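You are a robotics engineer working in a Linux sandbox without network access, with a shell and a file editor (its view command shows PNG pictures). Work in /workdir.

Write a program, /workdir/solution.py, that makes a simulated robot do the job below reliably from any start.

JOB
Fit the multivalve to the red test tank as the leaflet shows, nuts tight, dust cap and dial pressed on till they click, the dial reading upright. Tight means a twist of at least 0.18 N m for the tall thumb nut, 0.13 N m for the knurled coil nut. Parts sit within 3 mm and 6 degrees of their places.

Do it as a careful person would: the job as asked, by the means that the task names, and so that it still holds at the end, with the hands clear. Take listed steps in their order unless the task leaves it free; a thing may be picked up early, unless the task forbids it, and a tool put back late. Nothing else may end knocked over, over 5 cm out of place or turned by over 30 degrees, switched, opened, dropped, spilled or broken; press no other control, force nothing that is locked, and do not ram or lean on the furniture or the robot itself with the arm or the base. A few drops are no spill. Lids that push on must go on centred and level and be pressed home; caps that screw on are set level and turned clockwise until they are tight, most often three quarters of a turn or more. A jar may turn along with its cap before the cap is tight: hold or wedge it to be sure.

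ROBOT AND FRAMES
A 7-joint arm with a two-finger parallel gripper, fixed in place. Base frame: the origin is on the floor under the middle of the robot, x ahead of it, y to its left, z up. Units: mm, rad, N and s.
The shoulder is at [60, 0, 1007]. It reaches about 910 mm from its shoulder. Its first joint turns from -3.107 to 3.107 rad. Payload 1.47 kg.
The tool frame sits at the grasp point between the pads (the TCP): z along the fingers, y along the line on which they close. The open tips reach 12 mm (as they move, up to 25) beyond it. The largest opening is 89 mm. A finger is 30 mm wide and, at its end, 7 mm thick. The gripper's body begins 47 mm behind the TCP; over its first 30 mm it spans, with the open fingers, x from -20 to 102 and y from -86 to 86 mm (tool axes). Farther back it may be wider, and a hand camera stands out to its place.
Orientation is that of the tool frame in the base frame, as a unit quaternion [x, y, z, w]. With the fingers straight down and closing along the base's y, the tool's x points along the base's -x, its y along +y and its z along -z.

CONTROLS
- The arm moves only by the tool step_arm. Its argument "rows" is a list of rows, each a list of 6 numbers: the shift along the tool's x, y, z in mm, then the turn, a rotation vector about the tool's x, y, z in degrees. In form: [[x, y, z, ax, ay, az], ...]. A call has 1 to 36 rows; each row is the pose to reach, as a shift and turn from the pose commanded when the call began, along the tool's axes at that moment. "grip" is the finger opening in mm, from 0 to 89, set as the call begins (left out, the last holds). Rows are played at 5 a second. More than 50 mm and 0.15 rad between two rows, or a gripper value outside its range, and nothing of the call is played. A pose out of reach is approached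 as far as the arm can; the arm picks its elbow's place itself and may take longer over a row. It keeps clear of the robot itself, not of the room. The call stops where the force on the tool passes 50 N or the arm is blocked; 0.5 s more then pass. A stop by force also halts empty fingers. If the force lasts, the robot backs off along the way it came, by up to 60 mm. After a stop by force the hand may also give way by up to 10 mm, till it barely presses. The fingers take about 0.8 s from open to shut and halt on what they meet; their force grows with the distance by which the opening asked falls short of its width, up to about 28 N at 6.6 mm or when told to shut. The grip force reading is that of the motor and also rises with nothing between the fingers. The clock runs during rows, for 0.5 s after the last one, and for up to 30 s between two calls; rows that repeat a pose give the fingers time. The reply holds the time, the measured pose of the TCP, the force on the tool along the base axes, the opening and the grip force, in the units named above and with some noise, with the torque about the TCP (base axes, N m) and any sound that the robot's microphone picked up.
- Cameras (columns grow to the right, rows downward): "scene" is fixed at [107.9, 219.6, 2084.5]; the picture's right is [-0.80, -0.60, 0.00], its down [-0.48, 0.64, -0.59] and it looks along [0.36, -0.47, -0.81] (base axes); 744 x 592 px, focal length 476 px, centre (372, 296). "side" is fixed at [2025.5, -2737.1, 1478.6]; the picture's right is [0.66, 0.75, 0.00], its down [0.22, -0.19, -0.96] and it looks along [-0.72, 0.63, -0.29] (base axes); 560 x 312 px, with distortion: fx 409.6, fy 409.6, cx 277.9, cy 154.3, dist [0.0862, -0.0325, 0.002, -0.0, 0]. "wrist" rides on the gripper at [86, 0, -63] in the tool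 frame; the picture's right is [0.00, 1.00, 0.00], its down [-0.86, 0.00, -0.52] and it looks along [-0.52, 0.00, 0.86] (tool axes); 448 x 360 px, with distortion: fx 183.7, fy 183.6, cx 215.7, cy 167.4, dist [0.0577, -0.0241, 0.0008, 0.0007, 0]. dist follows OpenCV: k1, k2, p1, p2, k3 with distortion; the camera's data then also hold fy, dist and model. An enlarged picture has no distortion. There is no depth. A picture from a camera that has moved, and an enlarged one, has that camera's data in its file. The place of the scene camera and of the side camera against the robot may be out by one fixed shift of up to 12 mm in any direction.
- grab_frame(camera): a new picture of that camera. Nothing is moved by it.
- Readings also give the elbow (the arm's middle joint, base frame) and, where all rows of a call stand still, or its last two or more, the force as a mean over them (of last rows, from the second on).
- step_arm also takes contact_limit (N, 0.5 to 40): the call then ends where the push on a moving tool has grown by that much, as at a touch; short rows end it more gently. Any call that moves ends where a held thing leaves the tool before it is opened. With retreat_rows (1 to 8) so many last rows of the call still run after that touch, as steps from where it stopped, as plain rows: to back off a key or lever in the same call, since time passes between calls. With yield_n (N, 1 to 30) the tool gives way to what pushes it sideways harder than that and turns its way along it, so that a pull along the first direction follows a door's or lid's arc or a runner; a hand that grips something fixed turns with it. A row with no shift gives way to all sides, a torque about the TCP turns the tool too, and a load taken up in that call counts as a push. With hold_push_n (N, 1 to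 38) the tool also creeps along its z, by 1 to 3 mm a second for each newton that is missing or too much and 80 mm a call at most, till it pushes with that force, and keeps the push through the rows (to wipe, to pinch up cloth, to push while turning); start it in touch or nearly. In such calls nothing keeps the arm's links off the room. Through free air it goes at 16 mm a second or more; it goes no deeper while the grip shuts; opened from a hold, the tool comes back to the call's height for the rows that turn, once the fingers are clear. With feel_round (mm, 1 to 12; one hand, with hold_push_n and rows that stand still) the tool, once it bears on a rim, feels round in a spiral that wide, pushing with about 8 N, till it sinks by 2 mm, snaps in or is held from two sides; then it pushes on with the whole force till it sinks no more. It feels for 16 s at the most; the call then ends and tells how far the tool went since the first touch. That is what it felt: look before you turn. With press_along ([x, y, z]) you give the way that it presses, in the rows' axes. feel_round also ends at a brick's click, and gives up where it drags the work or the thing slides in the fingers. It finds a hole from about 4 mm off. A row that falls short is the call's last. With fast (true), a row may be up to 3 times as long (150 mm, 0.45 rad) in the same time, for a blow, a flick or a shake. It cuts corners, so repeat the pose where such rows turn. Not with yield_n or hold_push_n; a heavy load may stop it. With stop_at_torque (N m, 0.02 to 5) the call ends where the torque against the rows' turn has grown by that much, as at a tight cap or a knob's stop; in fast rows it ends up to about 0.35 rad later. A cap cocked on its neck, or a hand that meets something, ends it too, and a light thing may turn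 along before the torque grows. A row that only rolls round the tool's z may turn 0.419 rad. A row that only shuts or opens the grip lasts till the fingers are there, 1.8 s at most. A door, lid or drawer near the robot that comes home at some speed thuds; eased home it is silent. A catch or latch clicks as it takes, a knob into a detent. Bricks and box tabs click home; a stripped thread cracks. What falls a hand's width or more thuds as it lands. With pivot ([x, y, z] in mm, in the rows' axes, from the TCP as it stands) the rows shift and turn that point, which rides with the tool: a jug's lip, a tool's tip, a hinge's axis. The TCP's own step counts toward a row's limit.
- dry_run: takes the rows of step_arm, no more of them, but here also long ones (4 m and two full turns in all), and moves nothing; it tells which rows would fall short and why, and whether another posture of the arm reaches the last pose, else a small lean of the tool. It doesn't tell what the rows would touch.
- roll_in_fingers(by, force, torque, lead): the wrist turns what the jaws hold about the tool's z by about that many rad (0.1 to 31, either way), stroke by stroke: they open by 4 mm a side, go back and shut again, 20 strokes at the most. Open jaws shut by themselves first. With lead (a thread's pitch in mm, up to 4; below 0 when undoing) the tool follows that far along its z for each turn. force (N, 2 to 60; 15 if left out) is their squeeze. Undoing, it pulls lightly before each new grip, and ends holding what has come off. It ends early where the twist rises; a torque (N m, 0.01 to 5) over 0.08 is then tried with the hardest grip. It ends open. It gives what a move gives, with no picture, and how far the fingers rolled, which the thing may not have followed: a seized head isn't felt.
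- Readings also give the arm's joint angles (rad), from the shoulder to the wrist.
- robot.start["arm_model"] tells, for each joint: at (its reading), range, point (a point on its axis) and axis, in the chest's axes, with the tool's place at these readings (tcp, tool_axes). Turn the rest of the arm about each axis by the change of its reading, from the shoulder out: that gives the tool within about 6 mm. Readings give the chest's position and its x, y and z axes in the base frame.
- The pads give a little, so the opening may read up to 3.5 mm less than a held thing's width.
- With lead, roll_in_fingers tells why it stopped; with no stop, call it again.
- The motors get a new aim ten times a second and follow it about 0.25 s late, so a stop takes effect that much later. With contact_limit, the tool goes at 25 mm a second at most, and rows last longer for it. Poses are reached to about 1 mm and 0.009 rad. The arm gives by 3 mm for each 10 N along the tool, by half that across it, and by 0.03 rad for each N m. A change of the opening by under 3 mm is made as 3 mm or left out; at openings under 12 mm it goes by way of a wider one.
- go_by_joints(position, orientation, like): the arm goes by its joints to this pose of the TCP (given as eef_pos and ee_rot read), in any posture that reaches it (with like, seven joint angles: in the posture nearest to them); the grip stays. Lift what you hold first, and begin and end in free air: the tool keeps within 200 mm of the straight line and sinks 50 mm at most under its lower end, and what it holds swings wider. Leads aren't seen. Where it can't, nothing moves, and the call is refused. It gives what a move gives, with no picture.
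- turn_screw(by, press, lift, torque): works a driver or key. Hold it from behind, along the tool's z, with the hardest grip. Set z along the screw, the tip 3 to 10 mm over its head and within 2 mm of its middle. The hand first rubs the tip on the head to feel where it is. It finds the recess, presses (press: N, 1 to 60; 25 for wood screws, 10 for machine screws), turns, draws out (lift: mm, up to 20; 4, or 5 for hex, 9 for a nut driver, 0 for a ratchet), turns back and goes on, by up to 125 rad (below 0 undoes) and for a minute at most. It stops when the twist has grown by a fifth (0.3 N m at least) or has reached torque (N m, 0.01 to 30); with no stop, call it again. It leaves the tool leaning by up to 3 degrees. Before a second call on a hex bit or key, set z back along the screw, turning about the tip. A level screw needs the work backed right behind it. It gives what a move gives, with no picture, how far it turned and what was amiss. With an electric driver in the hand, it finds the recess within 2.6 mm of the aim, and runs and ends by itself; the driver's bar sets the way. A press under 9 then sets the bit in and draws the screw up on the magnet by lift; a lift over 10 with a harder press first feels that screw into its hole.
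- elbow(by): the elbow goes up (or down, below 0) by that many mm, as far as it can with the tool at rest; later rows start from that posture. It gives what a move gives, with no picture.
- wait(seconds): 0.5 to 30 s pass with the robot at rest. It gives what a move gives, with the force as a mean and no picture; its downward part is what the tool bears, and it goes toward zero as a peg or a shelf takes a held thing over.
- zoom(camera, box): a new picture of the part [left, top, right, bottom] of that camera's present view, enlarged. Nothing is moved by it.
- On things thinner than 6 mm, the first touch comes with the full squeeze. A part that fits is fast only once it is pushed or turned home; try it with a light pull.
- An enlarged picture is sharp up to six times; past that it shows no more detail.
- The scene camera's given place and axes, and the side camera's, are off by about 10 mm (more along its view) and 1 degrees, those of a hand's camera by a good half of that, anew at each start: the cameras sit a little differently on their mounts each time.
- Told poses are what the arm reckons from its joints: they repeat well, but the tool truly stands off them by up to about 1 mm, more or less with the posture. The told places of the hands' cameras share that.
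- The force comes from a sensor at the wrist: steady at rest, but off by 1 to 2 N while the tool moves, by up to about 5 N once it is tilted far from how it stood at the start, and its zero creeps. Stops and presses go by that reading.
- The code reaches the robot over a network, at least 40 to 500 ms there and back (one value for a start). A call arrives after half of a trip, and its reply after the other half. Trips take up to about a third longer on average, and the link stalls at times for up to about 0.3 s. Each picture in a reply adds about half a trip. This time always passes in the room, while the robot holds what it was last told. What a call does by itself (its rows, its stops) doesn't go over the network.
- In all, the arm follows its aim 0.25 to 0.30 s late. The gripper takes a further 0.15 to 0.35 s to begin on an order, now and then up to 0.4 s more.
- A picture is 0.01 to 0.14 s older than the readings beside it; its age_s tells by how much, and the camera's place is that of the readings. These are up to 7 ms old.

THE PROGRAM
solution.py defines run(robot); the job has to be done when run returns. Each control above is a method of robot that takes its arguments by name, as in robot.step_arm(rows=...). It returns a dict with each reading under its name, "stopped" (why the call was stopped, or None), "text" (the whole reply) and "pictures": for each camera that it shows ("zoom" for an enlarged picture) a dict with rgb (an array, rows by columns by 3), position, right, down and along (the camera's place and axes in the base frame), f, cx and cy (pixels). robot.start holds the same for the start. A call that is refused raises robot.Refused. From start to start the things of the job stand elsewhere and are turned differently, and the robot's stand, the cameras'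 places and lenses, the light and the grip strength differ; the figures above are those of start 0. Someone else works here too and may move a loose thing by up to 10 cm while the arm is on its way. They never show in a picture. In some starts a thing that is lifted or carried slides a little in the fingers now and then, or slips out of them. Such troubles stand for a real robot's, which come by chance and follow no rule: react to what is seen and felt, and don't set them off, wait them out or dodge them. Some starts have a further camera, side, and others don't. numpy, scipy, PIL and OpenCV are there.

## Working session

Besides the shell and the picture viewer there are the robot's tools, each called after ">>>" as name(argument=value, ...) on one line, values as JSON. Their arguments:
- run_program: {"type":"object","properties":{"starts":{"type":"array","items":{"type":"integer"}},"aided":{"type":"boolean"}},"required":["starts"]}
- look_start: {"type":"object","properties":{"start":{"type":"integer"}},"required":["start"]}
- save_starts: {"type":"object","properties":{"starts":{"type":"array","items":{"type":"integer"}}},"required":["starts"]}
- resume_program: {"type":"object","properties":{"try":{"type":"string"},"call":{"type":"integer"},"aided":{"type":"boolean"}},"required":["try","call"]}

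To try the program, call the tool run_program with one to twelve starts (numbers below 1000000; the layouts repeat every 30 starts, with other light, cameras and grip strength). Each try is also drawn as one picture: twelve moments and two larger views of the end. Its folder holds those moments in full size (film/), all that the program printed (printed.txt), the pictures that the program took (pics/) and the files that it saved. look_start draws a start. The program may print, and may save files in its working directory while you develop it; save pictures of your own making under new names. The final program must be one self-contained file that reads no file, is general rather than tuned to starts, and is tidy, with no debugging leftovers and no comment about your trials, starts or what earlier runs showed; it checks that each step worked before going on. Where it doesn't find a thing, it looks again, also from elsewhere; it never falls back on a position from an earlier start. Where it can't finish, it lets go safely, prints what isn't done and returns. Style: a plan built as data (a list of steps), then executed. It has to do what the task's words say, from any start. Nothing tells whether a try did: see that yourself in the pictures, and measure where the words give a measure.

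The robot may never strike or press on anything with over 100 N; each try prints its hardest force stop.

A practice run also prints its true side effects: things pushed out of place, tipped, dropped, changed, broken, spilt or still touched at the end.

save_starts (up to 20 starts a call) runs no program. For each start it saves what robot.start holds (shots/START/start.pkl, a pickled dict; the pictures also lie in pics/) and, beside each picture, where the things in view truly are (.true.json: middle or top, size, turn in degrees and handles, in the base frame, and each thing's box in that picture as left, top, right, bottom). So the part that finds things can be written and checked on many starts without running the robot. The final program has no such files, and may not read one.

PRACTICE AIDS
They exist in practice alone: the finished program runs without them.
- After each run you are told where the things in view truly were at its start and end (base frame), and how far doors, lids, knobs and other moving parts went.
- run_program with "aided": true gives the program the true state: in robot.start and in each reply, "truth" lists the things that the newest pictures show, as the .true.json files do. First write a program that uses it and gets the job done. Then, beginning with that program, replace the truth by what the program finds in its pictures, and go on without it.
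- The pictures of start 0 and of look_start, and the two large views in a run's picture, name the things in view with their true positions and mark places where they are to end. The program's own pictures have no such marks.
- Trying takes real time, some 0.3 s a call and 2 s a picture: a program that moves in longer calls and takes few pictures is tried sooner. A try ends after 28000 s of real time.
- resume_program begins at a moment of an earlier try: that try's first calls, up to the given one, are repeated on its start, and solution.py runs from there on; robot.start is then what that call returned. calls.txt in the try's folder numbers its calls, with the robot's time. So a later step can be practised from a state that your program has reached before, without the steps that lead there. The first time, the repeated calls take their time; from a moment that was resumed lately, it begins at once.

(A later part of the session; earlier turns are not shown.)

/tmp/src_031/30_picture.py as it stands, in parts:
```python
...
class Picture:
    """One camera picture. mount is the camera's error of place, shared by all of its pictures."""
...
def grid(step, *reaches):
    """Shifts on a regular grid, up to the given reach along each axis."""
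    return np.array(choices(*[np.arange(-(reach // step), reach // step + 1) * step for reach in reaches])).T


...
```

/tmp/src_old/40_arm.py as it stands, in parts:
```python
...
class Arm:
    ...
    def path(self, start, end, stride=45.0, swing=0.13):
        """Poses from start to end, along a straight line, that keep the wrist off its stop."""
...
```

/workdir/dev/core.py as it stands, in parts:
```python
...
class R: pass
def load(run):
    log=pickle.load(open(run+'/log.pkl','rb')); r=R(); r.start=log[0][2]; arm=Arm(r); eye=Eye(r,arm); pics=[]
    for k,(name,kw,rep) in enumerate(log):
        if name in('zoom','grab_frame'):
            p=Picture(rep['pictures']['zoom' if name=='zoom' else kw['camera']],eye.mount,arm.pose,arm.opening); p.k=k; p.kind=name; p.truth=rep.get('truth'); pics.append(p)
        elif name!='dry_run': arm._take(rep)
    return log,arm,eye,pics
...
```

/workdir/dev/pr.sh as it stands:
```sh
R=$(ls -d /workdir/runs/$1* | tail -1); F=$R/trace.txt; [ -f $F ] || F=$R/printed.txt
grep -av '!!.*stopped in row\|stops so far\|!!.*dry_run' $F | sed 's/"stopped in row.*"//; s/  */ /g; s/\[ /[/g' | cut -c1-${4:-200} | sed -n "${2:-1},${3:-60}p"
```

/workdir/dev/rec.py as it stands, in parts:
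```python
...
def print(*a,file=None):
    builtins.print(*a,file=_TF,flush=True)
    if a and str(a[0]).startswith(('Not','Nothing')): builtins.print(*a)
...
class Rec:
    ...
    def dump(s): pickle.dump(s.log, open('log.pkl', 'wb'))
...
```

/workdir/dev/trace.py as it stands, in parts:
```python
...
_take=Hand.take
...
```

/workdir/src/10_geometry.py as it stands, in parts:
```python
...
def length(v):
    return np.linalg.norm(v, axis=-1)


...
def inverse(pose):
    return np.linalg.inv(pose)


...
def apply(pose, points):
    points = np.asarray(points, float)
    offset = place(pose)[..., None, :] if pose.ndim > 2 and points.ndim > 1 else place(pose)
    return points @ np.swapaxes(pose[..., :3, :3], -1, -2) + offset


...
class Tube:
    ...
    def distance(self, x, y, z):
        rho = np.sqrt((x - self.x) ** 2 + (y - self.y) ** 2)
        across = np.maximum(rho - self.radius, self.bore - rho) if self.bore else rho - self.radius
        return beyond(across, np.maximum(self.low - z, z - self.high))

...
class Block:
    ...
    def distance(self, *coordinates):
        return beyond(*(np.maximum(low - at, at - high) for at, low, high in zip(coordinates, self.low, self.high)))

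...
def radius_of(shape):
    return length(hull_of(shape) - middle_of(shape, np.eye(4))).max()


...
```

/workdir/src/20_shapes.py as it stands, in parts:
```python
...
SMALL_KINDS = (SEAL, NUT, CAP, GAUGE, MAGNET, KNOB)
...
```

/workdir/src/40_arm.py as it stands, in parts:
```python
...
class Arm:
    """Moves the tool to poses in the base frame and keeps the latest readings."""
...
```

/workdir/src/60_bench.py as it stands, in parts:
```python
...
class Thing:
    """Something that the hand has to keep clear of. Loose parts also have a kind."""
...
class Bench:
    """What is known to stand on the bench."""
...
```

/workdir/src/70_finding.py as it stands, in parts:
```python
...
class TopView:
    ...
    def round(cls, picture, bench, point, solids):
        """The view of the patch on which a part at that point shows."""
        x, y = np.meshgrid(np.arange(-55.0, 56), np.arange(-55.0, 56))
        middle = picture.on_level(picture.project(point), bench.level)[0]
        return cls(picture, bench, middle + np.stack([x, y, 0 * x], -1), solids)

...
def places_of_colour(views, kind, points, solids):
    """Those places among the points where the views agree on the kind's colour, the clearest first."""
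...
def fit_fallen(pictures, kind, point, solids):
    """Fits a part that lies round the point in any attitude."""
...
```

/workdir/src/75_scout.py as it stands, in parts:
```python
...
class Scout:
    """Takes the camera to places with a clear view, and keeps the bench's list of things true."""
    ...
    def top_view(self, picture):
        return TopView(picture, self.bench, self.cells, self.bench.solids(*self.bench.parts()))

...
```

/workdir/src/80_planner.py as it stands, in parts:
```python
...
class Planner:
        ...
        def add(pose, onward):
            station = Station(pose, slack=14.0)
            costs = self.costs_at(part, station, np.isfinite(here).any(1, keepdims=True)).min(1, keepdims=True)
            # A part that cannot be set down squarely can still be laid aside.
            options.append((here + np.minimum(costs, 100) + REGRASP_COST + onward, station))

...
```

```bash
cd /workdir && for s in 79 90 91 93 95 97 99 100; do echo == $s; grep -a "DROP\|^Done\|^Not done" runs/041_start$s/trace.txt | sed 's/  */ /g; s/^Done.*/ok/; s/^Not done.*/FAIL/' | cut -c1-150 | tr '\n' '|' | sed 's/|\[/\n[/g'; echo; done
```

```text
== 79
ok|ok
[133 t287] DROP thumb nut [-62. 0. 27.] -> [([-19.0, 154.0, -57.0], 84), ([-167.0, -58.0, -56.0], 90)]|ok|ok
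[349 t946] DROP dust cap [-35. -30. 59.] -> [([-58.0, -48.0, -0.0], 180)]|FAIL
[546 t1281] DROP dial [-56. -33. 59.] -> [([58.0, -32.0, -0.0], 180)]|ok
[798 t1838] DROP coil [ 6. 11. 78.] -> [([14.0, 0.0, 43.0], 80)]|ok
[876 t1998] DROP coil nut [52. -1. 60.] -> [([1614.0, -248.0, -80.0], 109)]|FAIL|FAIL|
== 90
ok|ok|FAIL|FAIL
[248 t522] DROP dust cap [-19. -25. 60.] -> [([824.0, 132.0, -59.0], 89)]|FAIL
[1236 t2418] DROP dial [-42. 26. 59.] -> [([-225.0, 168.0, -62.0], 0)]|ok
[1304 t2542] DROP coil [-37. 50. 79.] -> [([219.0, 102.0, -54.0], 72)]|FAIL|FAIL|
== 91
ok|ok
[113 t231] DROP thumb nut [-66. -14. 46.] -> [([-151.0, 73.0, -56.0], 90), ([-98.0, -7.0, -57.0], 84)]|ok|FAIL
[494 t1027] DROP dust cap [ 50. -22. 59.] -> [([519.0, -103.0, -58.0], 90)]|FAIL
[906 t1970] DROP dial [-30. -10. 59.] -> [([241.0, 1324.0, -801.0], 180)]|FAIL
[1249 t2603] DROP coil [-23. 43. 79.] -> [([-73.0, 159.0, -51.0], 144)]|FAIL|FAIL|
== 93
ok|ok
[133 t229] DROP thumb nut [-73. -12. 31.] -> [([-227.0, -77.0, -57.0], 90), ([-164.0, -34.0, -58.0], 84)]|ok|ok
[317 t770] DROP dust cap [-25. 49. 59.] -> [([-79.0, 139.0, -62.0], 180)]|ok
[406 t918] DROP dial [-0. -1. 73.] -> [([451.0, 143.0, -51.0], 90)]|FAIL
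[646 t1326] DROP coil [19. 67. 79.] -> [([101.0, 15.0, -54.0], 72)]|FAIL|FAIL|
== 95
ok|ok
[156 t273] DROP thumb nut [-62. -0. 28.] -> [([-416.0, 21.0, -752.0], 84), ([39.0, -130.0, -58.0], 84)]|ok|FAIL
[394 t850] DROP dust cap [ 36. -23. 60.] -> [([112.0, -46.0, -62.0], 0)]|ok
[469 t986] DROP dial [-57. -27. 59.] -> []|FAIL
[954 t1980] DROP coil [33. 29. 79.] -> []|FAIL|FAIL|
== 97
ok|ok
[170 t383] DROP thumb nut [-63. -0. 28.] -> [([-196.0, 115.0, -59.0], 84), ([-63.0, -0.0, 33.0], 0)]|FAIL|FAIL
[880 t1767] DROP dust cap [-16. -37. 59.] -> [([-29.0, -72.0, -2.0], 180)]|FAIL
[1067 t2060] DROP dial [-36. 1. 56.] -> [([-36.0, 1.0, 48.0], 32)]|ok
[1244 t2398] DROP coil [36. 23. 79.] -> [([131.0, -48.0, -57.0], 0)]|ok
[1308 t2519] DROP coil nut [-6. 57. 79.] -> [([25.0, 96.0, -64.0], 180)]|ok|
== 99
ok|ok
[164 t301] DROP thumb nut [-64. -18. 28.] -> [([-217.0, -120.0, -57.0], 90), ([-131.0, -40.0, -58.0], 84)]|ok|ok
[366 t874] DROP dust cap [ 49. -37. 60.] -> [([37.0, -63.0, 2.0], 90)]|ok
[548 t1202] DROP dial [ 3. 66. 59.] -> [([-96.0, 154.0, -51.0], 49)]|FAIL
[776 t1647] DROP coil [-12. 4. 79.] -> [([8.0, 2.0, 39.0], 44)]|ok
[920 t1889] DROP coil nut [ 56. -16. 79.] -> [([230.0, -105.0, -58.0], 90)]|ok|
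== 100
ok|ok
[127 t289] DROP thumb nut [-66. 33. 46.] -> [([-171.0, -57.0, -57.0], 90), ([-115.0, 91.0, -53.0], 180)]|ok|ok
[331 t954] DROP dust cap [ 42. -43. 60.] -> [([52.0, -46.0, 2.0], 90)]|FAIL
[897 t2217] DROP dial [-64. -26. 60.] -> [([-91.0, -127.0, -62.0], 0)]|ok
[963 t2354] DROP coil [-21. 40. 79.] -> [([-229.0, 219.0, -56.0], 0)]|ok
[1026 t2500] DROP coil nut [19. 35. 61.] -> [([25.0, 46.0, -2.0], 180)]|FAIL|
```

```bash
cd /workdir && cat dev/slips.py; cat dev/sum.sh; for r in runs/03[3459]_* runs/040_*; do [ -f $r/trace.txt ] || continue; n=$(grep -ac "slipped" $r/trace.txt); [ $n -gt 0 ] && echo $(basename $r) $(grep -a "=====\|slipped\|^Not done" $r/trace.txt | grep -a -B1 "slipped\|^Not done" | sed 's/.*===== //; s/ real.*//; s/Setback: the part slipped.*/SLIP/; s/^Not done.*/FAIL/' | grep -v '^--' | tr '\n' '|'); done
```

```text
import sys,glob; sys.path.insert(0,'/workdir/dev')
from core import *
for run in sorted(sum([glob.glob('/workdir/runs/%s*'%a) for a in sys.argv[1:]],[])):
    try: log=pickle.load(open(run+'/log.pkl','rb'))
    except Exception: continue
    m=pickle.load(open(run+'/state0.pkl','rb')); T=inverse(m['tank'])
    for k,(n,kw,r) in enumerate(log):
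        if n=='step_arm' and 'left the tool' in (r['stopped'] or ''):
            prev=next(x[2] for x in log[k-1::-1] if 'eef_pos' in x[2])
            nxt=next((x[2] for x in log[k+1:] if x[2].get('truth')),{})
            print(run[-10:],k,r['stopped'][:20],'rows',len(kw['rows']),'from',apply(T,prev['eef_pos']).round(),'at',apply(T,r['eef_pos']).round(),'dt %.1f'%(r['time']-prev['time']),'w',prev['opening'],[l for x in log[k:k+3] for l in x[2].get('text','').splitlines() if l.startswith('heard')])
for R in /workdir/runs/$1*; do F=$R/trace.txt; [ -f $F ] || F=$R/printed.txt
echo "$(basename $R): $(grep -a 'Setback\|^Not\|^Done' $F | sed 's/Setback: the //; s/Setback: //; s/^Done.*/+/; s/part slipped out of the fingers/SLIP/; s/\.$//' | uniq -c | sed 's/^ *1 //; s/^ *//' | tr '\n' '|' | cut -c1-400) $(tail -1 $F | cut -c1-30)"; done
034_start10 first thumb nut tight|SLIP|
034_start16 second thumb nut tight|SLIP|dial clicked on upright|SLIP|coil on its post|SLIP|SLIP|
034_start18 first thumb nut tight|SLIP|FAIL|
034_start31 second thumb nut tight|SLIP|
034_start8 multivalve on the studs|SLIP|first thumb nut tight|FAIL|
035_start18 first thumb nut tight|SLIP|coil nut tight|SLIP|
035_start7 first thumb nut tight|SLIP|second thumb nut tight|SLIP|SLIP|
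035_start8 multivalve on the studs|SLIP|
039_start63 first thumb nut tight|SLIP|SLIP|second thumb nut tight|FAIL|
040_start72 second thumb nut tight|SLIP|coil on its post|SLIP|coil nut tight|FAIL|
```

```bash
cd /workdir && sh dev/pr.sh 041_start97 1 2000 220 | awk '/DROP thumb/{f=1} f' | head -75
```

```text
[170 t383] DROP thumb nut [-63. -0. 28.] -> [([-196.0, 115.0, -59.0], 84), ([-63.0, -0.0, 33.0], 0)]
Setback: induced.
[176 t397] visit [-195, 119] 170 True
[183 t397] see [-195, 119] [('thumb nut', 0, 1.75), ('thumb nut', -1, 1.09)]
[183 t397] take thumb nut [-197, 116] lean 37 w25 -> ([-171, 95], 1)
[188 t418] reach_round q0.61 n213 [-0.1 0.1 -0.8 -1.4 -0.4 -0. ] TRUE-EST [0.9 -0.8 -1.8] tilt 84/89
[190 t423] lower False left [0.36 0.51 -0.24] dF [0.6 0.3 0.2]
[192 t426] took 24.8
[195 t432] in hand [0.38 -0.68 0.39] [-0. -0. 0.] q0.80 TRUE-EST [1.2 1.1 -0.2] tilt 2/0
[197 t437] lower True left [0.06 0.79 7.3 ] dF [0.4 0.1 0.6]
[199 t441] let go [-171, 96]
[199 t441] take thumb nut [-171, 96] lean 0 w25 -> goal
[204 t449] reach_round q0.66 n272 [1.7 -1. 0. 0.2 0. -0. ] TRUE-EST [-0.7 0.3 -1.4] tilt 0/0
[206 t454] lower False left [0.03 -0.29 -0.18] dF [-0.1 0.1 0.1]
[208 t457] took 24.8
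[210 t463] SHORT [15.3 -14.51 -1.72 1.07 1.12 -1.15] at [360.4 500.5 889.8] [0.829, 0.457, 0.227, 1.67, -0.079, 1.023, -0.775] [-16.2 9.4 3.4]
Setback: the arm did not get through: it fell short.
[213 t469] SHORT [-4.84 -2.93 7.09 0.49 -0.67 0.07] at [244.8 603.8 797.6] [1.094, 0.747, 0.236, 1.487, -0.197, 0.927, -0.44] [0.1 0.7 -0.1]
Setback: the arm did not get through: it fell short.
[217 t476] lower True left [0.52 0.25 20.24] dF [0. 0. 0.5]
[218 t478] put aside [-182, 119]
[222 t486] visit [-182, 120] 250 True
[224 t486] see [-174, 85] [('thumb nut', -1, 1.61), ('thumb nut', 1, 1.38)]
[229 t496] visit [-175, 87] 170 True
[231 t496] see [95, -157] [('dial', 0, 1.59), ('thumb nut', 0, 1.57)]
[234 t496] see [-175, 87] [('thumb nut', -1, 1.6), ('thumb nut', 1, 0.81)]
[234 t496] take thumb nut [-175, 87] lean 45 w22 -> ([-180, 110], 0)
[239 t515] reach_round q0.74 n287 [0. 0.9 -0.3 -0.4 0.4 0. ] 
[241 t520] lower False left [0.25 0.43 0.26] dF [0.1 0.4 0.4]
[243 t524] took 20.8
[246 t528] in hand [-0.35 0.1 -0.38] [0.16 -0.52 -0.16] q0.73 TRUE-EST [1.1 -0.8 1.6] tilt 91/91
[248 t533] lower True left [0.65 -0.08 7.83] dF [0.4 -0.1 0.1]
[250 t537] let go [-194, 119]
[250 t537] take thumb nut [-194, 119] lean 38 w25 -> ([-171, 83], 1)
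[254 t553] call go_by_joints {} [219.4 452.7 1107. ] [0.1 0.1 1.1]
[259 t565] reach_round q0.72 n226 [-1.8 2.9 -0.1 0.5 0.1 -0. ] TRUE-EST [-1.9 0.7 -0.3] tilt 90/90
[261 t570] lower False left [-0.43 -0.42 -0.22] dF [-0.1 0.1 -0.1]
[263 t573] took 25.2
[267 t582] in hand [0.58 -1.14 0.56] [-0. -0. -0.] q0.83 TRUE-EST [2.4 0.8 -0.9] tilt 0/0
[269 t586] lower True left [0.01 0.05 5.71] dF [0.2 -0.1 0.8]
[271 t591] let go [-171, 83]
[271 t591] take thumb nut [-171, 83] lean 0 w25 -> goal
[276 t598] reach_round q0.70 n272 [-0.6 0.3 0. -0.3 0.1 -0. ] TRUE-EST [-0.1 0.1 -1.4] tilt 0/0
[278 t603] lower False left [-0.34 0.11 -0.8 ] dF [0.1 0. 0.1]
[280 t606] took 25.2
[282 t612] SHORT [15.57 -15.63 -2.23 1.5 0.93 -1.31] at [359.3 500.3 889.5] [0.81, 0.463, 0.25, 1.665, -0.089, 1.031, -0.77] [-16.6 11.2 3.8]
Setback: the arm did not get through: it fell short.
[286 t622] lower True left [-1.11 -2.3 19.04] dF [-0.2 0. 1.1]
[287 t624] put aside [-196, 115]
[291 t632] visit [-196, 116] 250 True
[293 t632] see [-204, 133] [('thumb nut', 0, 1.66), ('coil nut', 0, 1.1)]
[296 t639] visit [-203, 130] 170 True
[301 t639] see [-203, 130] [('thumb nut', 0, 1.74), ('coil nut', 0, 0.97)]
[301 t639] take thumb nut [-203, 130] lean 1 w25 -> ([-156, 86], 0)
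[306 t654] reach_round q0.46 n277 [-0. -0.1 1.4 -0.5 -0.1 0. ] TRUE-EST [-0.7 0.1 -1.7] tilt 84/89
[308 t659] lower False left [0.15 -0.25 -0.53] dF [0. -0.4 -0.1]
[310 t662] took 25.2
[313 t668] in hand [-0.24 -0.51 -0.28] [0.01 -4.99 -0.17] q0.74 TRUE-EST [0.7 0.8 1. ] tilt 85/85
[315 t673] lower True left [-0.01 -0.01 8.97] dF [0. -0.2 0.9]
[317 t677] let go [-171, 95]
[317 t677] take thumb nut [-171, 95] lean 53 w25 -> ([-159, 107], 1)
[322 t682] reach_round q0.50 n258 [0. -1.7 -3. 1.7 0. 0. ] TRUE-EST [0.9 2.1 -1.4] tilt 84/90
[324 t687] lower False left [-0.21 -0.33 -0.45] dF [-0.4 0.3 -0.5]
[326 t690] took 24.8
[330 t699] in hand [-1.08 -0.18 -1.35] [0.01 -6.08 -0.01] q0.77 TRUE-EST [-0.1 -0.3 2.1] tilt 5/6
[332 t704] lower True left [0.19 0.42 9.96] dF [0. 0.4 0.6]
[334 t707] let go [-159, 107]
[334 t707] take thumb nut [-159, 107] lean 0 w25 -> goal
[339 t715] reach_round q0.68 n272 [0.4 0.4 0. 0.2 -0.3 -0. ] TRUE-EST [-0. -0. -1.4] tilt 0/0
[341 t720] lower False left [-0.01 -0.09 -0.18] dF [0.1 -0.3 0.1]
[343 t723] took 25.6
[345 t729] SHORT [12.21 -21.73 1.58 2.39 0.39 -0.99] at [354.2 495.7 886.3] [0.833, 0.457, 0.223, 1.676, -0.066, 1.04, -0.778] [-31.2 -0.5 5.1]
Setback: the arm did not get through: it fell short.
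[348 t735] SHORT [-12.43 27.58 1.45 -2.34 -0.25 1.23] at [277.2 605. 801.8] [1.065, 0.778, 0.218, 1.415, -0.18, 0.962, -0.501] [-0.5 0. 0.3]
Setback: the arm did not get through: it fell short.
```

```bash
cd /workdir && cat > dev/x11.py <<'E'
import sys; sys.path.insert(0,'/workdir/dev')
from core import *
run=sys.argv[1]
if not os.path.exists(run+'/meta.pkl'): sys.exit()
m=pickle.load(open(run+'/meta.pkl','rb'))
if not m.get('fallen'): sys.exit()
log=pickle.load(open(run+'/log.pkl','rb')); st=pickle.load(open(run+'/state0.pkl','rb'))
r=R(); r.start=log[0][2]; arm=Arm(r); out=[]; want={k for f in m['fallen'] for k in f['calls']}; raw={}
for k,(name,kw,rep) in enumerate(log):
    if name=='zoom' and k in want: raw[k]=(rep['pictures']['zoom'],arm.pose,arm.opening,rep.get('truth'))
    elif name not in('dry_run','zoom','grab_frame') and 'eef_pos' in rep: arm._take(rep)
seen=set()
for f in m['fallen']:
    if len(f['calls'])<2 or f['kind']=='multivalve': continue
    T=inverse(st['tank']); tr={(o['name'],*np.round(o['centre'])):o for k in f['calls'] for o in raw[k][3] or []}
    near=[o for o in tr.values() if o['name'].endswith(f['kind']) and length(apply(T,o['centre'])[:2])<100]
    key=(f['kind'],len(f['solids']),tuple(tuple(np.round(np.array(o['centre'])/4)) for o in near))
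    if key in seen: continue
    seen.add(key)
    out.append(dict(name=os.path.basename(run),kind=f['kind'],centre=f['centre'],solids=f['solids'],pics=[raw[k][:3] for k in f['calls']],near=near,tank=st['tank'],mount=m['mount'],calls=f['calls']))
    print(out[-1]['name'],f['kind'],f['calls'],[(apply(T,o['centre']).round().tolist(),o['tilt']) for o in near])
os.makedirs('/workdir/dev/fallen',exist_ok=True); pickle.dump(out,open('/workdir/dev/fallen/'+os.path.basename(run)+'.pkl','wb'))
E
for r in runs/041_* runs/040_* runs/039_*; do python3 dev/x11.py $r; done; grep -a "fallen" runs/041_*/trace.txt | grep -av "None" | sed 's/\[.0.*\] (array/ (/' | cut -c1-170 | awk '!s[$1 $5 $6 $7]++' | head -40
```

```text
041_start100 dust cap [475, 478, 481] [([52.0, -46.0, 2.0], 90)]
041_start100 dust cap [548, 554, 557] [([53.0, -44.0, 2.0], 90)]
041_start100 coil nut [1045, 1048, 1051] [([25.0, 46.0, -2.0], 180)]
041_start100 coil nut [1130, 1133, 1136] []
041_start79 dial [606, 609, 612] [([58.0, -32.0, -0.0], 180)]
041_start79 dial [710, 713, 716] [([-7.0, 13.0, 31.0], 50)]
041_start79 coil [805, 808, 811] [([14.0, 0.0, 43.0], 80)]
041_start79 coil nut [898, 901, 904] []
041_start90 dust cap [345, 348, 351] []
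041_start90 dust cap [543, 546, 549] []
041_start90 dust cap [850, 853, 856] []
041_start91 thumb nut [297, 300, 303] [([-62.0, 1.0, 29.0], 0), ([-98.0, -7.0, -57.0], 84)]
041_start91 thumb nut [383, 386, 389] [([-62.0, 1.0, 29.0], 0), ([-98.0, -7.0, -57.0], 84)]
041_start91 dust cap [516, 519, 522] []
041_start91 dust cap [697, 700, 703] []
041_start91 dial [949, 952, 955] []
041_start93 dial [470, 473, 476] []
041_start93 coil [667, 670, 673] []
041_start95 thumb nut [255, 258, 261] [([-62.0, -1.0, 28.0], 0)]
041_start95 dust cap [401, 404, 407] []
041_start95 dial [483, 486, 489] []
041_start95 coil [961, 964, 967] []
041_start97 thumb nut [611, 614, 617] [([-76.0, -31.0, 117.0], 18), ([-63.0, -0.0, 31.0], 0), ([-7.0, -12.0, 120.0], 9), ([-40.0, -0.0, 121.0], 9)]
041_start97 thumb nut [720, 725, 728] [([-62.0, -35.0, 116.0], 65), ([-63.0, -0.0, 31.0], 0), ([6.0, -8.0, 118.0], 57), ([-37.0, 14.0, 117.0], 57)]
041_start97 dial [1154, 1157, 1160] [([-36.0, 1.0, 48.0], 32)]
041_start97 coil [1252, 1255, 1258] []
041_start99 dust cap [440, 443, 446] [([37.0, -63.0, 2.0], 90)]
041_start99 dial [569, 572, 575] []
041_start99 coil [823, 826, 829] [([8.0, 2.0, 39.0], 44)]
040_start72 coil nut [920, 923, 926] []
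040_start74 dial [787, 790, 793] []
runs/041_start100/trace.txt:[481 t1212]   fallen dust cap  (([ 52., -46.,   1.]), 90, 'TRUE-EST [-0.   0.3  0.8] tilt 90/90') 150 s
runs/041_start100/trace.txt:[557 t1379]   fallen dust cap  (([ 55., -45.,   1.]), 85, 'TRUE-EST [-0.6  2.5  1. ] tilt 90/85') 192 s
runs/041_start79/trace.txt:[612 t1392]   fallen dial  (([ 59., -31.,  -2.]), 178, 'TRUE-EST [-1.   0.9  1.5] tilt 180/178 yaw 87') 190 s
runs/041_start79/trace.txt:[716 t1643]   fallen dial  (([-5., 13., 30.]), 49, 'TRUE-EST [-1.3  0.7  0.4] tilt 50/49 yaw -18') 133 s
runs/041_start79/trace.txt:[811 t1859]   fallen coil  (([16., -0., 42.]), 81, 'TRUE-EST [-0.9  1.1  0.7] tilt 80/81 yaw 2') 33 s
runs/041_start79/trace.txt:[996 t2214]   fallen coil nut  (([71.,  1., 41.]), 10, 'TRUE-EST [ -2.3   0.7 -12.6] tilt 0/10') 81 s
runs/041_start79/trace.txt: (([-62.,   0.,  43.]), 16, 'TRUE-EST [ -1.3  -0.6 -13.9] tilt 0/16') 115 s
runs/041_start79/trace.txt:[1185 t2595]   fallen coil nut  (([71.,  0., 41.]), 10, 'TRUE-EST [ -2.1   0.8 -12.8] tilt 0/10') 100 s
runs/041_start79/trace.txt:[1228 t2697]   fallen coil nut  (([71.,  0., 41.]), 7, 'TRUE-EST [ -1.6   0.8 -12.3] tilt 0/7') 42 s
runs/041_start79/trace.txt:[1360 t2951]   fallen coil nut  (([71.,  1., 41.]), 9, 'TRUE-EST [ -2.3   0.6 -12.8] tilt 0/9') 43 s
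runs/041_start79/trace.txt:[1429 t3084]   fallen coil nut  (([-62.,   0.,  42.]), 12, 'TRUE-EST [ -1.4  -0.5 -12.9] tilt 0/12') 47 s
runs/041_start79/trace.txt:[1656 t3510]   fallen coil nut  (([-61.,   2.,  43.]), 24, 'TRUE-EST [ -3.2  -0.5 -14.6] tilt 0/24') 45 s
runs/041_start79/trace.txt:[1815 t3808]   fallen coil nut  (([71., -0., 41.]), 13, 'TRUE-EST [ -1.3   1.4 -12.3] tilt 0/13') 38 s
runs/041_start79/trace.txt:[1874 t3934]   fallen coil nut  (([-59.,  -4.,  47.]), 6, 'TRUE-EST [ -0.1   4.4 -18.1] tilt 0/6') 41 s
runs/041_start79/trace.txt:[1913 t4025]   fallen coil nut  (([-61.,   2.,  44.]), 25, 'TRUE-EST [ -3.4  -0.5 -15.2] tilt 0/25') 43 s
runs/041_start79/trace.txt: (([-61.,   2.,  45.]), 26, 'TRUE-EST [ -2.8  -0.7 -16.2] tilt 0/26') 56 s
runs/041_start90/trace.txt:[351 t666]   fallen dust cap  (([-12.,   2.,  21.]), 21, 'TRUE-EST [  7.4  -9.8 -19.1] tilt 0/21') 142 s
runs/041_start90/trace.txt:[429 t807]   fallen dust cap  (([-12.,   2.,  21.]), 21, 'TRUE-EST [  7.4 -10.  -19.4] tilt 0/21') 209 s
runs/041_start90/trace.txt:[549 t1030]   fallen dust cap  (([49., -0., 19.]), 94, 'TRUE-EST [-30.9  32.  -18.8] tilt 0/94') 181 s
runs/041_start90/trace.txt:[628 t1186]   fallen dust cap  (([48.,  0., 20.]), 93, 'TRUE-EST [-30.7  31.8 -20.3] tilt 0/93') 196 s
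runs/041_start90/trace.txt:[754 t1422]   fallen dust cap  (([48.,  0., 21.]), 93, 'TRUE-EST [-30.7  31.4 -21.2] tilt 0/93') 126 s
runs/041_start90/trace.txt:[815 t1560]   fallen dust cap  (([-18.,   1.,  34.]), 25, 'TRUE-EST [ 11.8 -13.8 -31.9] tilt 0/25') 163 s
runs/041_start90/trace.txt:[856 t1654]   fallen dust cap  (([48.,  0., 20.]), 94, 'TRUE-EST [-30.8  31.4 -20.4] tilt 0/94') 180 s
runs/041_start90/trace.txt:[895 t1742]   fallen dust cap  (([48.,  0., 21.]), 94, 'TRUE-EST [-30.7  31.3 -20.6] tilt 0/94') 156 s
runs/041_start90/trace.txt:[924 t1812]   fallen dust cap  (([-18.,  -0.,  33.]), 34, 'TRUE-EST [ 13.1 -13.  -30.9] tilt 0/34') 139 s
runs/041_start90/trace.txt: (([48.,  0., 20.]), 93, 'TRUE-EST [-30.7  31.5 -20.2] tilt 0/93') 77 s
runs/041_start90/trace.txt:[1205 t2331]   fallen dust cap  (([48.,  0., 21.]), 93, 'TRUE-EST [-30.7  31.4 -21. ] tilt 0/93') 78 s
runs/041_start91/trace.txt:[522 t1074]   fallen dust cap  (([71., -0.,  5.]), 3, 'TRUE-EST [-46.4  47.7  -4. ] tilt 0/3') 169 s
runs/041_start91/trace.txt:[563 t1164]   fallen dust cap  (([71.,  0.,  4.]), 4, 'TRUE-EST [-47.9  47.7  -3.6] tilt 0/4') 126 s
runs/041_start91/trace.txt:[595 t1240]   fallen dust cap  (([71., -0.,  4.]), 4, 'TRUE-EST [-47.7  48.1  -3.3] tilt 0/4') 193 s
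runs/041_start91/trace.txt:[631 t1321]   fallen dust cap  (([-18.,   4.,  22.]), 17, 'TRUE-EST [ 10.4 -15.2 -18.7] tilt 0/17') 131 s
runs/041_start91/trace.txt:[663 t1396]   fallen dust cap  (([71., -0.,  4.]), 4, 'TRUE-EST [-47.5  48.   -3.2] tilt 0/4') 115 s
runs/041_start91/trace.txt: (([-18.,   5.,  23.]), 20, 'TRUE-EST [ 10.  -15.5 -18.9] tilt 0/20') 120 s
runs/041_start91/trace.txt:[732 t1550]   fallen dust cap  (([71., -0.,  4.]), 5, 'TRUE-EST [-47.6  47.8  -3.4] tilt 0/5') 147 s
runs/041_start91/trace.txt:[764 t1624]   fallen dust cap  (([71., -1.,  4.]), 2, 'TRUE-EST [-47.1  48.2  -3.4] tilt 0/2') 175 s
runs/041_start91/trace.txt: (([71., -0.,  4.]), 5, 'TRUE-EST [-47.3  48.   -3.5] tilt 0/5') 150 s
runs/041_start91/trace.txt:[837 t1794]   fallen dust cap  (([71., -0.,  4.]), 2, 'TRUE-EST [-47.7  48.1  -3.3] tilt 0/2') 160 s
runs/041_start91/trace.txt:[873 t1877]   fallen dust cap  (([71., -0.,  4.]), 4, 'TRUE-EST [-47.5  47.9  -3.3] tilt 0/4') 81 s
runs/041_start91/trace.txt:[955 t2049]   fallen dial  (([-84.,   0.,   6.]), 71, 'TRUE-EST [ 15.5 -14.9  22.3] tilt 0/71 yaw -145') 63 s
runs/041_start95/trace.txt: (([-14.,  -7.,  19.]), 152, 'TRUE-EST [ 14.4   4.8 -15.7] tilt 0/152') 216 s
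```

```bash
cd /workdir && cat src/30_picture.py
```

```text
# ---------------------------------------------------------------- pictures and edge fitting

class Picture:
    """One camera picture. mount is the camera's error of place, shared by all of its pictures."""

    def __init__(self, data, mount=None, tool=None, opening=None):
        self.rgb = np.asarray(data["rgb"])
        self.smooth = cv2.GaussianBlur(self.rgb.astype(np.float32), (0, 0), 0.8)
        self.focal = np.array([data["f"], data.get("fy", data["f"])], float)
        self.centre = np.array([data["cx"], data["cy"]], float)
        self.dist = np.array(data.get("dist", np.zeros(5)), float)
        self.told = shift(data["position"])
        axes = np.c_[data["right"], data["down"], data["along"]]
        self.told[:3, :3] = Rotation.from_matrix(axes).as_matrix()
        self.mount = np.zeros(6) if mount is None else mount
        self.tool, self.opening = tool, opening
        self.slopes = {}

    @property
    def pose(self):
        return nudged(self.told, self.mount)

    @property
    def eye(self):
        return place(self.pose)

    def project(self, points, pose=None):
        """Pixel places of points; those far outside the view land far outside the picture."""
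        local = apply(inverse(self.pose if pose is None else pose), points)
        flat = local[..., :2] / np.maximum(local[..., 2:], 1e-3)
        if self.dist.any():
            k1, k2, p1, p2, _ = self.dist
            x, y = flat[..., 0], flat[..., 1]
            r2 = np.minimum(x * x + y * y, 3.0)
            gain = 1 + k1 * r2 + k2 * r2 * r2
            bent = np.stack([x * gain + 2 * p1 * x * y + p2 * (r2 + 2 * x * x),
                             y * gain + p1 * (r2 + 2 * y * y) + 2 * p2 * x * y], -1)
            flat = np.where(r2[..., None] < 3.0, bent, flat * 10)
        return np.clip(flat * self.focal + self.centre - 0.5, -3e4, 3e4)

    def rays(self, pixels):
        flat = (np.asarray(pixels, float).reshape(-1, 2) + 0.5 - self.centre) / self.focal
        if self.dist.any():
            flat = cv2.undistortPoints(flat[:, None], np.eye(3), self.dist)[:, 0]
        return unit(np.c_[flat, np.ones(len(flat))] @ self.pose[:3, :3].T)

    def on_level(self, pixels, height):
        rays = self.rays(pixels)
        return self.eye + rays * (height - self.eye[2]) / np.minimum(rays[:, 2:], -1e-3)

    def scale_at(self, point):
        """Pixels for each mm at that point."""
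        return self.focal[0] / max((point - self.eye) @ axis(self.pose), 20.0)

    def shows(self, pixels, border=2):
        height, width = self.rgb.shape[:2]
        return ((pixels[..., 0] > border) & (pixels[..., 0] < width - 1 - border)
                & (pixels[..., 1] > border) & (pixels[..., 1] < height - 1 - border))

    def slope_field(self, blur):
        """Products of the colour slopes (uu, uv, vv) after a blur of that many pixels."""
        blur = round(max(blur, 0.7) * 2) / 2
        if blur not in self.slopes:
            image = cv2.GaussianBlur(np.sqrt(self.rgb.astype(np.float32) + 8) * 22, (0, 0), blur)
            du, dv = (cv2.Sobel(image, -1, *order) * (blur / 8) for order in ((1, 0), (0, 1)))
            self.slopes[blur] = np.dstack([(a * b).mean(2) for a, b in ((du, du), (du, dv), (dv, dv))])
        return self.slopes[blur]

    def hides(self, points, others=(), grow=0.4):
        """Which points lie behind the hand, taken larger by grow, or behind other things."""
        hidden = np.zeros(len(points), bool)
        eye = self.eye
        if self.tool is not None:
            hidden |= hidden_by(hand_in_view(round(self.opening, 1)), self.tool, eye, points, grow)
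        for shape, pose in others:
            hidden |= hidden_by(shape, pose, eye, points, -0.3)
        return hidden


def sample(image, pixels):
    """Values of an image at an array of pixel places."""
    flat = pixels.reshape(-1, 2).astype(np.float32)
    padded = np.resize(flat, (-(-len(flat) // 1024), 1024, 2))
    values = cv2.remap(image, padded, None, cv2.INTER_LINEAR, borderMode=cv2.BORDER_REPLICATE)
    return values.reshape(-1, *image.shape[2:])[:len(flat)].reshape(pixels.shape[:-1] + image.shape[2:])


def visible_edges(picture, shape, pose, others, spacing):
    """Edge points of a shape that the picture shows: own places, pixels and pixel normals."""
    eye = apply(inverse(pose), picture.eye)
    edges = np.vstack([piece for solid in shape for piece in solid.outline(eye, spacing)])
    edges = edges[~hidden_by(shape, np.eye(4), eye, edges[:, :3], -0.05)]
    points = apply(pose, edges[:, :3])
    pixels = picture.project(points)
    keep = picture.shows(pixels) & ~picture.hides(points, others)
    edges, pixels = edges[keep], pixels[keep]
    along = unit(picture.project(apply(pose, edges[:, :3] + 0.05 * edges[:, 3:])) - pixels)
    return edges[:, :3], pixels, along[:, ::-1] * (1, -1)


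def nearest_edges(picture, pixels, normals, reach):
    """Offset along each normal to a strong edge within reach pixels, and the edge's strength."""
    span = int(np.ceil(reach)) + 2
    steps = np.arange(-span, span + 1)
    line = pixels[:, None] + normals[:, None] * steps[None, :, None]
    along = (normals[:, ::-1] * (1, -1))[:, None]
    profile = np.mean([sample(picture.smooth, line + along * k) for k in (-3, -1.5, 0, 1.5, 3)], axis=0)
    profile = np.sqrt(profile + 8) * 22
    slope = np.linalg.norm(profile[:, 2:] - profile[:, :-2], axis=2) / 3.5
    middle, before, after = slope[:, 1:-1], slope[:, :-2], slope[:, 2:]
    peak = (middle >= before) & (middle > after)
    worth = peak * middle / (middle + 10) * np.exp(-(steps[2:-2] / (reach + 0.5)) ** 2)
    index = np.arange(len(pixels)), worth.argmax(1)
    bend = np.minimum(before[index] + after[index] - 2 * middle[index], -1e-6)
    offset = steps[2:-2][index[1]] + np.clip(0.5 * (before[index] - after[index]) / bend, -1, 1)
    return offset, middle[index] * peak[index]


def grid(step, *reaches):
    """Shifts on a regular grid, up to the given reach along each axis."""
    return np.array(choices(*[np.arange(-(reach // step), reach // step + 1) * step for reach in reaches])).T


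def edge_scores(pictures, shape, pose, shifts, step, others=()):
    """How well the shape's edges meet those of the pictures, for each shift of the pose."""
    total, count = np.zeros(len(shifts)), 0
    spacing = float(np.clip(np.ptp(hull_of(shape), axis=0).max() / 14, 1.8, 16.0))
    for picture in pictures:
        points, _, normals = visible_edges(picture, shape, pose, others, spacing)
        if len(points):
            pixels = picture.project(apply(pose, points) + shifts[:, None])
            field = sample(picture.slope_field(0.6 * step * picture.scale_at(place(pose))), pixels)
            u, v = normals.T
            across = np.maximum(field[..., 0] * u * u + 2 * field[..., 1] * u * v + field[..., 2] * v * v, 0)
            along = np.sqrt(np.maximum(field[..., 0] + field[..., 2] - across, 0))
            across = np.sqrt(across)
            total += (np.maximum(across - along, 0) / (across + 5) * picture.shows(pixels)).sum(1)
            count += len(points)
    return total / (count + 10)


def search(pictures, shape, poses, shifts, step, others=(), keep=1):
    """The best of the poses, each at its best shift, as (score, pose) pairs."""
    found = []
    for pose in poses:
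        scores = edge_scores(pictures, shape, pose, shifts, step, others)
        found.append((float(scores.max()), shift(shifts[scores.argmax()]) @ pose))
    return sorted(found, key=lambda pair: -pair[0])[:keep]


@dataclass
class Fit:
    """A fitted pose, the mean support of its edges (0 to 1) and the count of edge points in view."""
    pose: np.ndarray
    quality: float
    count: int

    @property
    def evidence(self):
        return (self.quality - 0.27) * self.count


def refine(pictures, shape, prior, slack, others=(), reaches=(3, 2, 1.2, 0.8, 0.6), axes=None):
    """Fits a shape's edges to pictures.

    slack holds the expected error of the prior pose along and about its own axes, or along and
    about those of the frame given as axes; a zero keeps that value fixed.
    """
    slack = np.asarray(slack, float)
    frame = prior if axes is None else axes
    inside = inverse(frame) @ prior
    change = np.zeros(6)
    spacing = float(np.clip(np.ptp(hull_of(shape), axis=0).max() / 40, 1.0, 2.0))

    def moved(values):
        return nudged(frame, values) @ inside

    def errors(values):
        return np.concatenate([match.errors(moved(values)) for match in matches])

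    for reach in reaches:
        matches = [match_edges(picture, shape, moved(change), others, spacing, reach) for picture in pictures]
        weights = np.concatenate([match.weights for match in matches])
        if len(weights) < 12:
            return Fit(moved(change), 0.0, len(weights))
        change = robust_step(errors, change, np.flatnonzero(slack), slack, weights, reach)
    matches = [match_edges(picture, shape, moved(change), others, spacing, 0.6) for picture in pictures]
    support = np.concatenate([match.support for match in matches])
    return Fit(moved(change), float(support.mean()) if len(support) else 0.0, len(support))


def locate(picture, shape, pose, shifts, slack, others=(), starts=5, axes=None):
    """Fits a shape near a pose, starting anew from each of the most promising shifts."""
    scores = edge_scores([picture], shape, pose, shifts, 0.75, others)
    fits = []
    while len(fits) < starts and scores.max() > 0:
        best = shift(shifts[scores.argmax()])
        scores[length(shifts - place(best)) < 1.4] = 0
        fits.append(refine([picture], shape, best @ pose, slack, others, (1.0, 0.7, 0.6),
                           None if axes is None else best @ axes))
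    return max(fits, key=lambda fit: fit.evidence, default=Fit(pose, 0.0, 0))


@dataclass
class Match:
    """Edge points of a shape, paired with the edges found beside them in a picture."""
    picture: Picture
    points: np.ndarray
    found: np.ndarray
    normals: np.ndarray
    weights: np.ndarray
    support: np.ndarray
    scale: float

    def errors(self, pose, camera=None):
        pixels = self.picture.project(apply(pose, self.points), camera)
        return ((pixels - self.found) * self.normals).sum(1) / self.scale


def match_edges(picture, shape, pose, others, spacing, reach):
    points, pixels, normals = visible_edges(picture, shape, pose, others, spacing)
    if not len(points):
        return Match(picture, points, pixels, normals, np.zeros(0), np.zeros(0), 1.0)
    scale = picture.scale_at(apply(pose, points.mean(0)))
    offset, strength = nearest_edges(picture, pixels, normals, max(reach * scale, 1.5))
    weights = strength ** 2 / (strength ** 2 + 2.3 ** 2)
    support = weights * np.exp(-0.5 * (offset / max(0.4 * scale, 0.8)) ** 2)
    return Match(picture, points, pixels + normals * offset[:, None], normals, weights, support, scale)


def robust_step(errors, values, free, slack, weights, reach):
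    """Reweighted least squares on errors (mm), with a pull of each value towards zero."""
    residual = errors(values)
    nudges = np.minimum(slack[free], 1.0) * 1e-3
    slopes = np.array([(errors(values + np.eye(len(values))[i] * step) - residual) / step
                       for i, step in zip(free, nudges)]).T
    step = np.zeros(len(free))
    for width in reach * np.array([1.0, 0.6, 0.4, 0.3, 0.3]):
        left = residual + slopes @ step
        trust = weights / (1 + (left / width) ** 2) ** 2 / max(0.8, reach) ** 2
        normal = slopes.T @ (slopes * trust[:, None]) + np.diag(slack[free] ** -2.0)
        step = -np.linalg.solve(normal, slopes.T @ (trust * residual) + values[free] / slack[free] ** 2)
    values = values.copy()
    values[free] += step
    return values
```

```bash
cd /workdir && sh dev/pr.sh 041_start79 1 2000 200 | awk '/DROP dust/{f=1} f' | head -36; sh dev/pr.sh 041_start97 1 2000 200 | awk '/DROP dust/{f=1} f' | head -24
```

```text
[349 t946] DROP dust cap [-35. -30. 59.] -> [([-58.0, -48.0, -0.0], 180)]
Setback: induced.
[355 t959] visit [-88, -40] 250 True
[358 t964] visit [-22, 90] 250 True
[362 t971] visit [18, -130] 250 True
[367 t982] visit [268, 38] 250 True
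[372 t990] visit [88, 30] 250 True
[378 t990] see [-114, -61] [('dust cap', 1, 1.15), ('dust cap', 0, 0.9)]
[381 t1003] visit [-114, -62] 250 True
[384 t1008] visit [88, -30] 250 True
[386 t1008] see [-118, -55] [('dust cap', 0, 1.64), ('dust cap', -1, 1.52)]
[388 t1016] visit [-109, -58] 170 True
[392 t1021] visit [-114, -60] 250 True
[395 t1025] visit [-140, -168] 250 True
[398 t1031] visit [-112, 72] 250 True
[400 t1031] see [-68, -96] [('dust cap', -1, 1.73), ('dust cap', 0, 1.72)]
[406 t1042] visit [-41, -91] 170 True
[408 t1042] see [-100, -147] [('coil', 1, 2.26), ('coil', 0, 1.36)]
[409 t1042] see [-26, -140] [('coil nut', 1, 1.87), ('coil nut', 0, 0.82)]
[412 t1051] visit [-44, -98] 250 True
[417 t1058] visit [-84, -196] 250 True
[420 t1062] visit [10, -96] 250 True
[425 t1070] visit [94, -12] 250 True
[427 t1070] see [-119, -61] [('dust cap', 1, 1.57), ('dust cap', -1, 1.39)]
[430 t1079] visit [-113, -59] 170 True
[435 t1084] visit [-116, -60] 250 True
[438 t1089] visit [-140, -166] 250 True
[441 t1095] visit [-114, 72] 250 True
[443 t1095] see [-70, -95] [('dust cap', 1, 1.71), ('dust cap', 0, 1.71)]
[447 t1103] visit [-40, -92] 170 True
[449 t1103] see [-100, -147] [('coil', 1, 2.26), ('coil', 0, 1.42)]
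[450 t1103] see [-26, -140] [('coil nut', 1, 1.88), ('coil nut', 0, 0.91)]
[453 t1112] visit [-42, -100] 250 True
[459 t1121] visit [-84, -196] 250 True
[462 t1127] visit [96, -32] 250 True
[464 t1127] see [-120, -54] [('dust cap', 0, 1.64), ('dust cap', 1, 1.5)]
[880 t1767] DROP dust cap [-16. -37. 59.] -> [([-29.0, -72.0, -2.0], 180)]
Setback: induced.
[886 t1780] visit [10, -122] 250 True
[892 t1789] visit [108, -52] 250 True
[899 t1800] visit [254, -58] 250 True
[902 t1806] visit [12, -108] 250 True
[907 t1814] visit [196, 82] 250 True
[913 t1822] visit [170, -92] 250 True
[918 t1829] visit [52, -94] 250 True
[923 t1838] visit [-88, 30] 250 True
[925 t1838] see [-6, -119] [('dust cap', 1, 1.51), ('dust cap', 0, 1.45)]
[927 t1844] visit [-5, -110] 170 True
[932 t1850] visit [-6, -116] 250 True
[934 t1850] see [-111, 65] [('dial', 0, 1.5), ('coil nut', 0, 1.39)]
[938 t1858] visit [-52, -206] 250 True
[942 t1865] visit [100, -24] 250 True
[944 t1865] see [-82, -94] [('dust cap', 0, 1.61), ('dust cap', -1, 1.32)]
[947 t1872] visit [-72, -95] 170 True
[951 t1877] visit [-76, -100] 250 True
[956 t1884] visit [-106, -200] 250 True
[959 t1889] visit [-116, 52] 250 True
[961 t1889] see [4, -126] [('dust cap', 0, 1.71), ('dust cap', -1, 1.28)]
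[964 t1898] visit [-3, -121] 170 True
[969 t1905] visit [-2, -126] 250 True
```

```bash
cd /workdir && cat > dev/t26.py <<'E'
import sys,time; sys.path.insert(0,'/workdir/dev')
from core import *
KINDS={k.name:k for k in SMALL_KINDS}
def cases():
    for f in sorted(glob.glob('/workdir/dev/fallen/*.pkl')):
        for c in pickle.load(open(f,'rb')):
            if '97' in c['name'] and c['kind']=='thumb nut': continue
            bench=Bench(None,c['tank']); solids=[(globals()[n],p) for n,p in c['solids']]
            bench.things=[Thing(*s) for s in solids]
            pics=[Picture(d,c['mount'],t,o) for d,t,o in c['pics']]
            yield '%s_%d'%(c['name'],c['calls'][0]),c,bench,solids,pics,KINDS[c['kind']]
def candidates(c,bench,solids,pics,kind):
    sc=Scout(None,None,bench,[]); centre=c['centre']
    views=[sc.top_view(p) for p in pics]
    points = centre + grid(3.0, 96, 96, 42)
    room = bench.distance(points, solids, 99)
    points = points[(room > 1) & (room < 2 * radius_of(kind.shape)) & (length(points - centre) < 96)]
    return list(islice(places_of_colour(views, kind, points, solids),10))
if __name__=='__main__':
    os.makedirs('/tmp/fits',exist_ok=True)
    for i,(name,c,bench,solids,pics,kind) in enumerate(cases()):
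        if i%2!=int(sys.argv[1]): continue
        pts=candidates(c,bench,solids,pics,kind)
        pickle.dump([(p,(lambda f:(f.pose,f.quality,f.count))(fit_fallen(pics,kind,p,solids))) for p in pts],open('/tmp/fits/%s.pkl'%name,'wb'))
E
export OMP_NUM_THREADS=1 OPENBLAS_NUM_THREADS=1; (python3 dev/t26.py 0 & python3 dev/t26.py 1; wait); ls /tmp/fits | wc -l
```

```text
Still running in the background as job /tmp/bash_jobs.1000/c0d4fcbb2132 (pid 12354).
```

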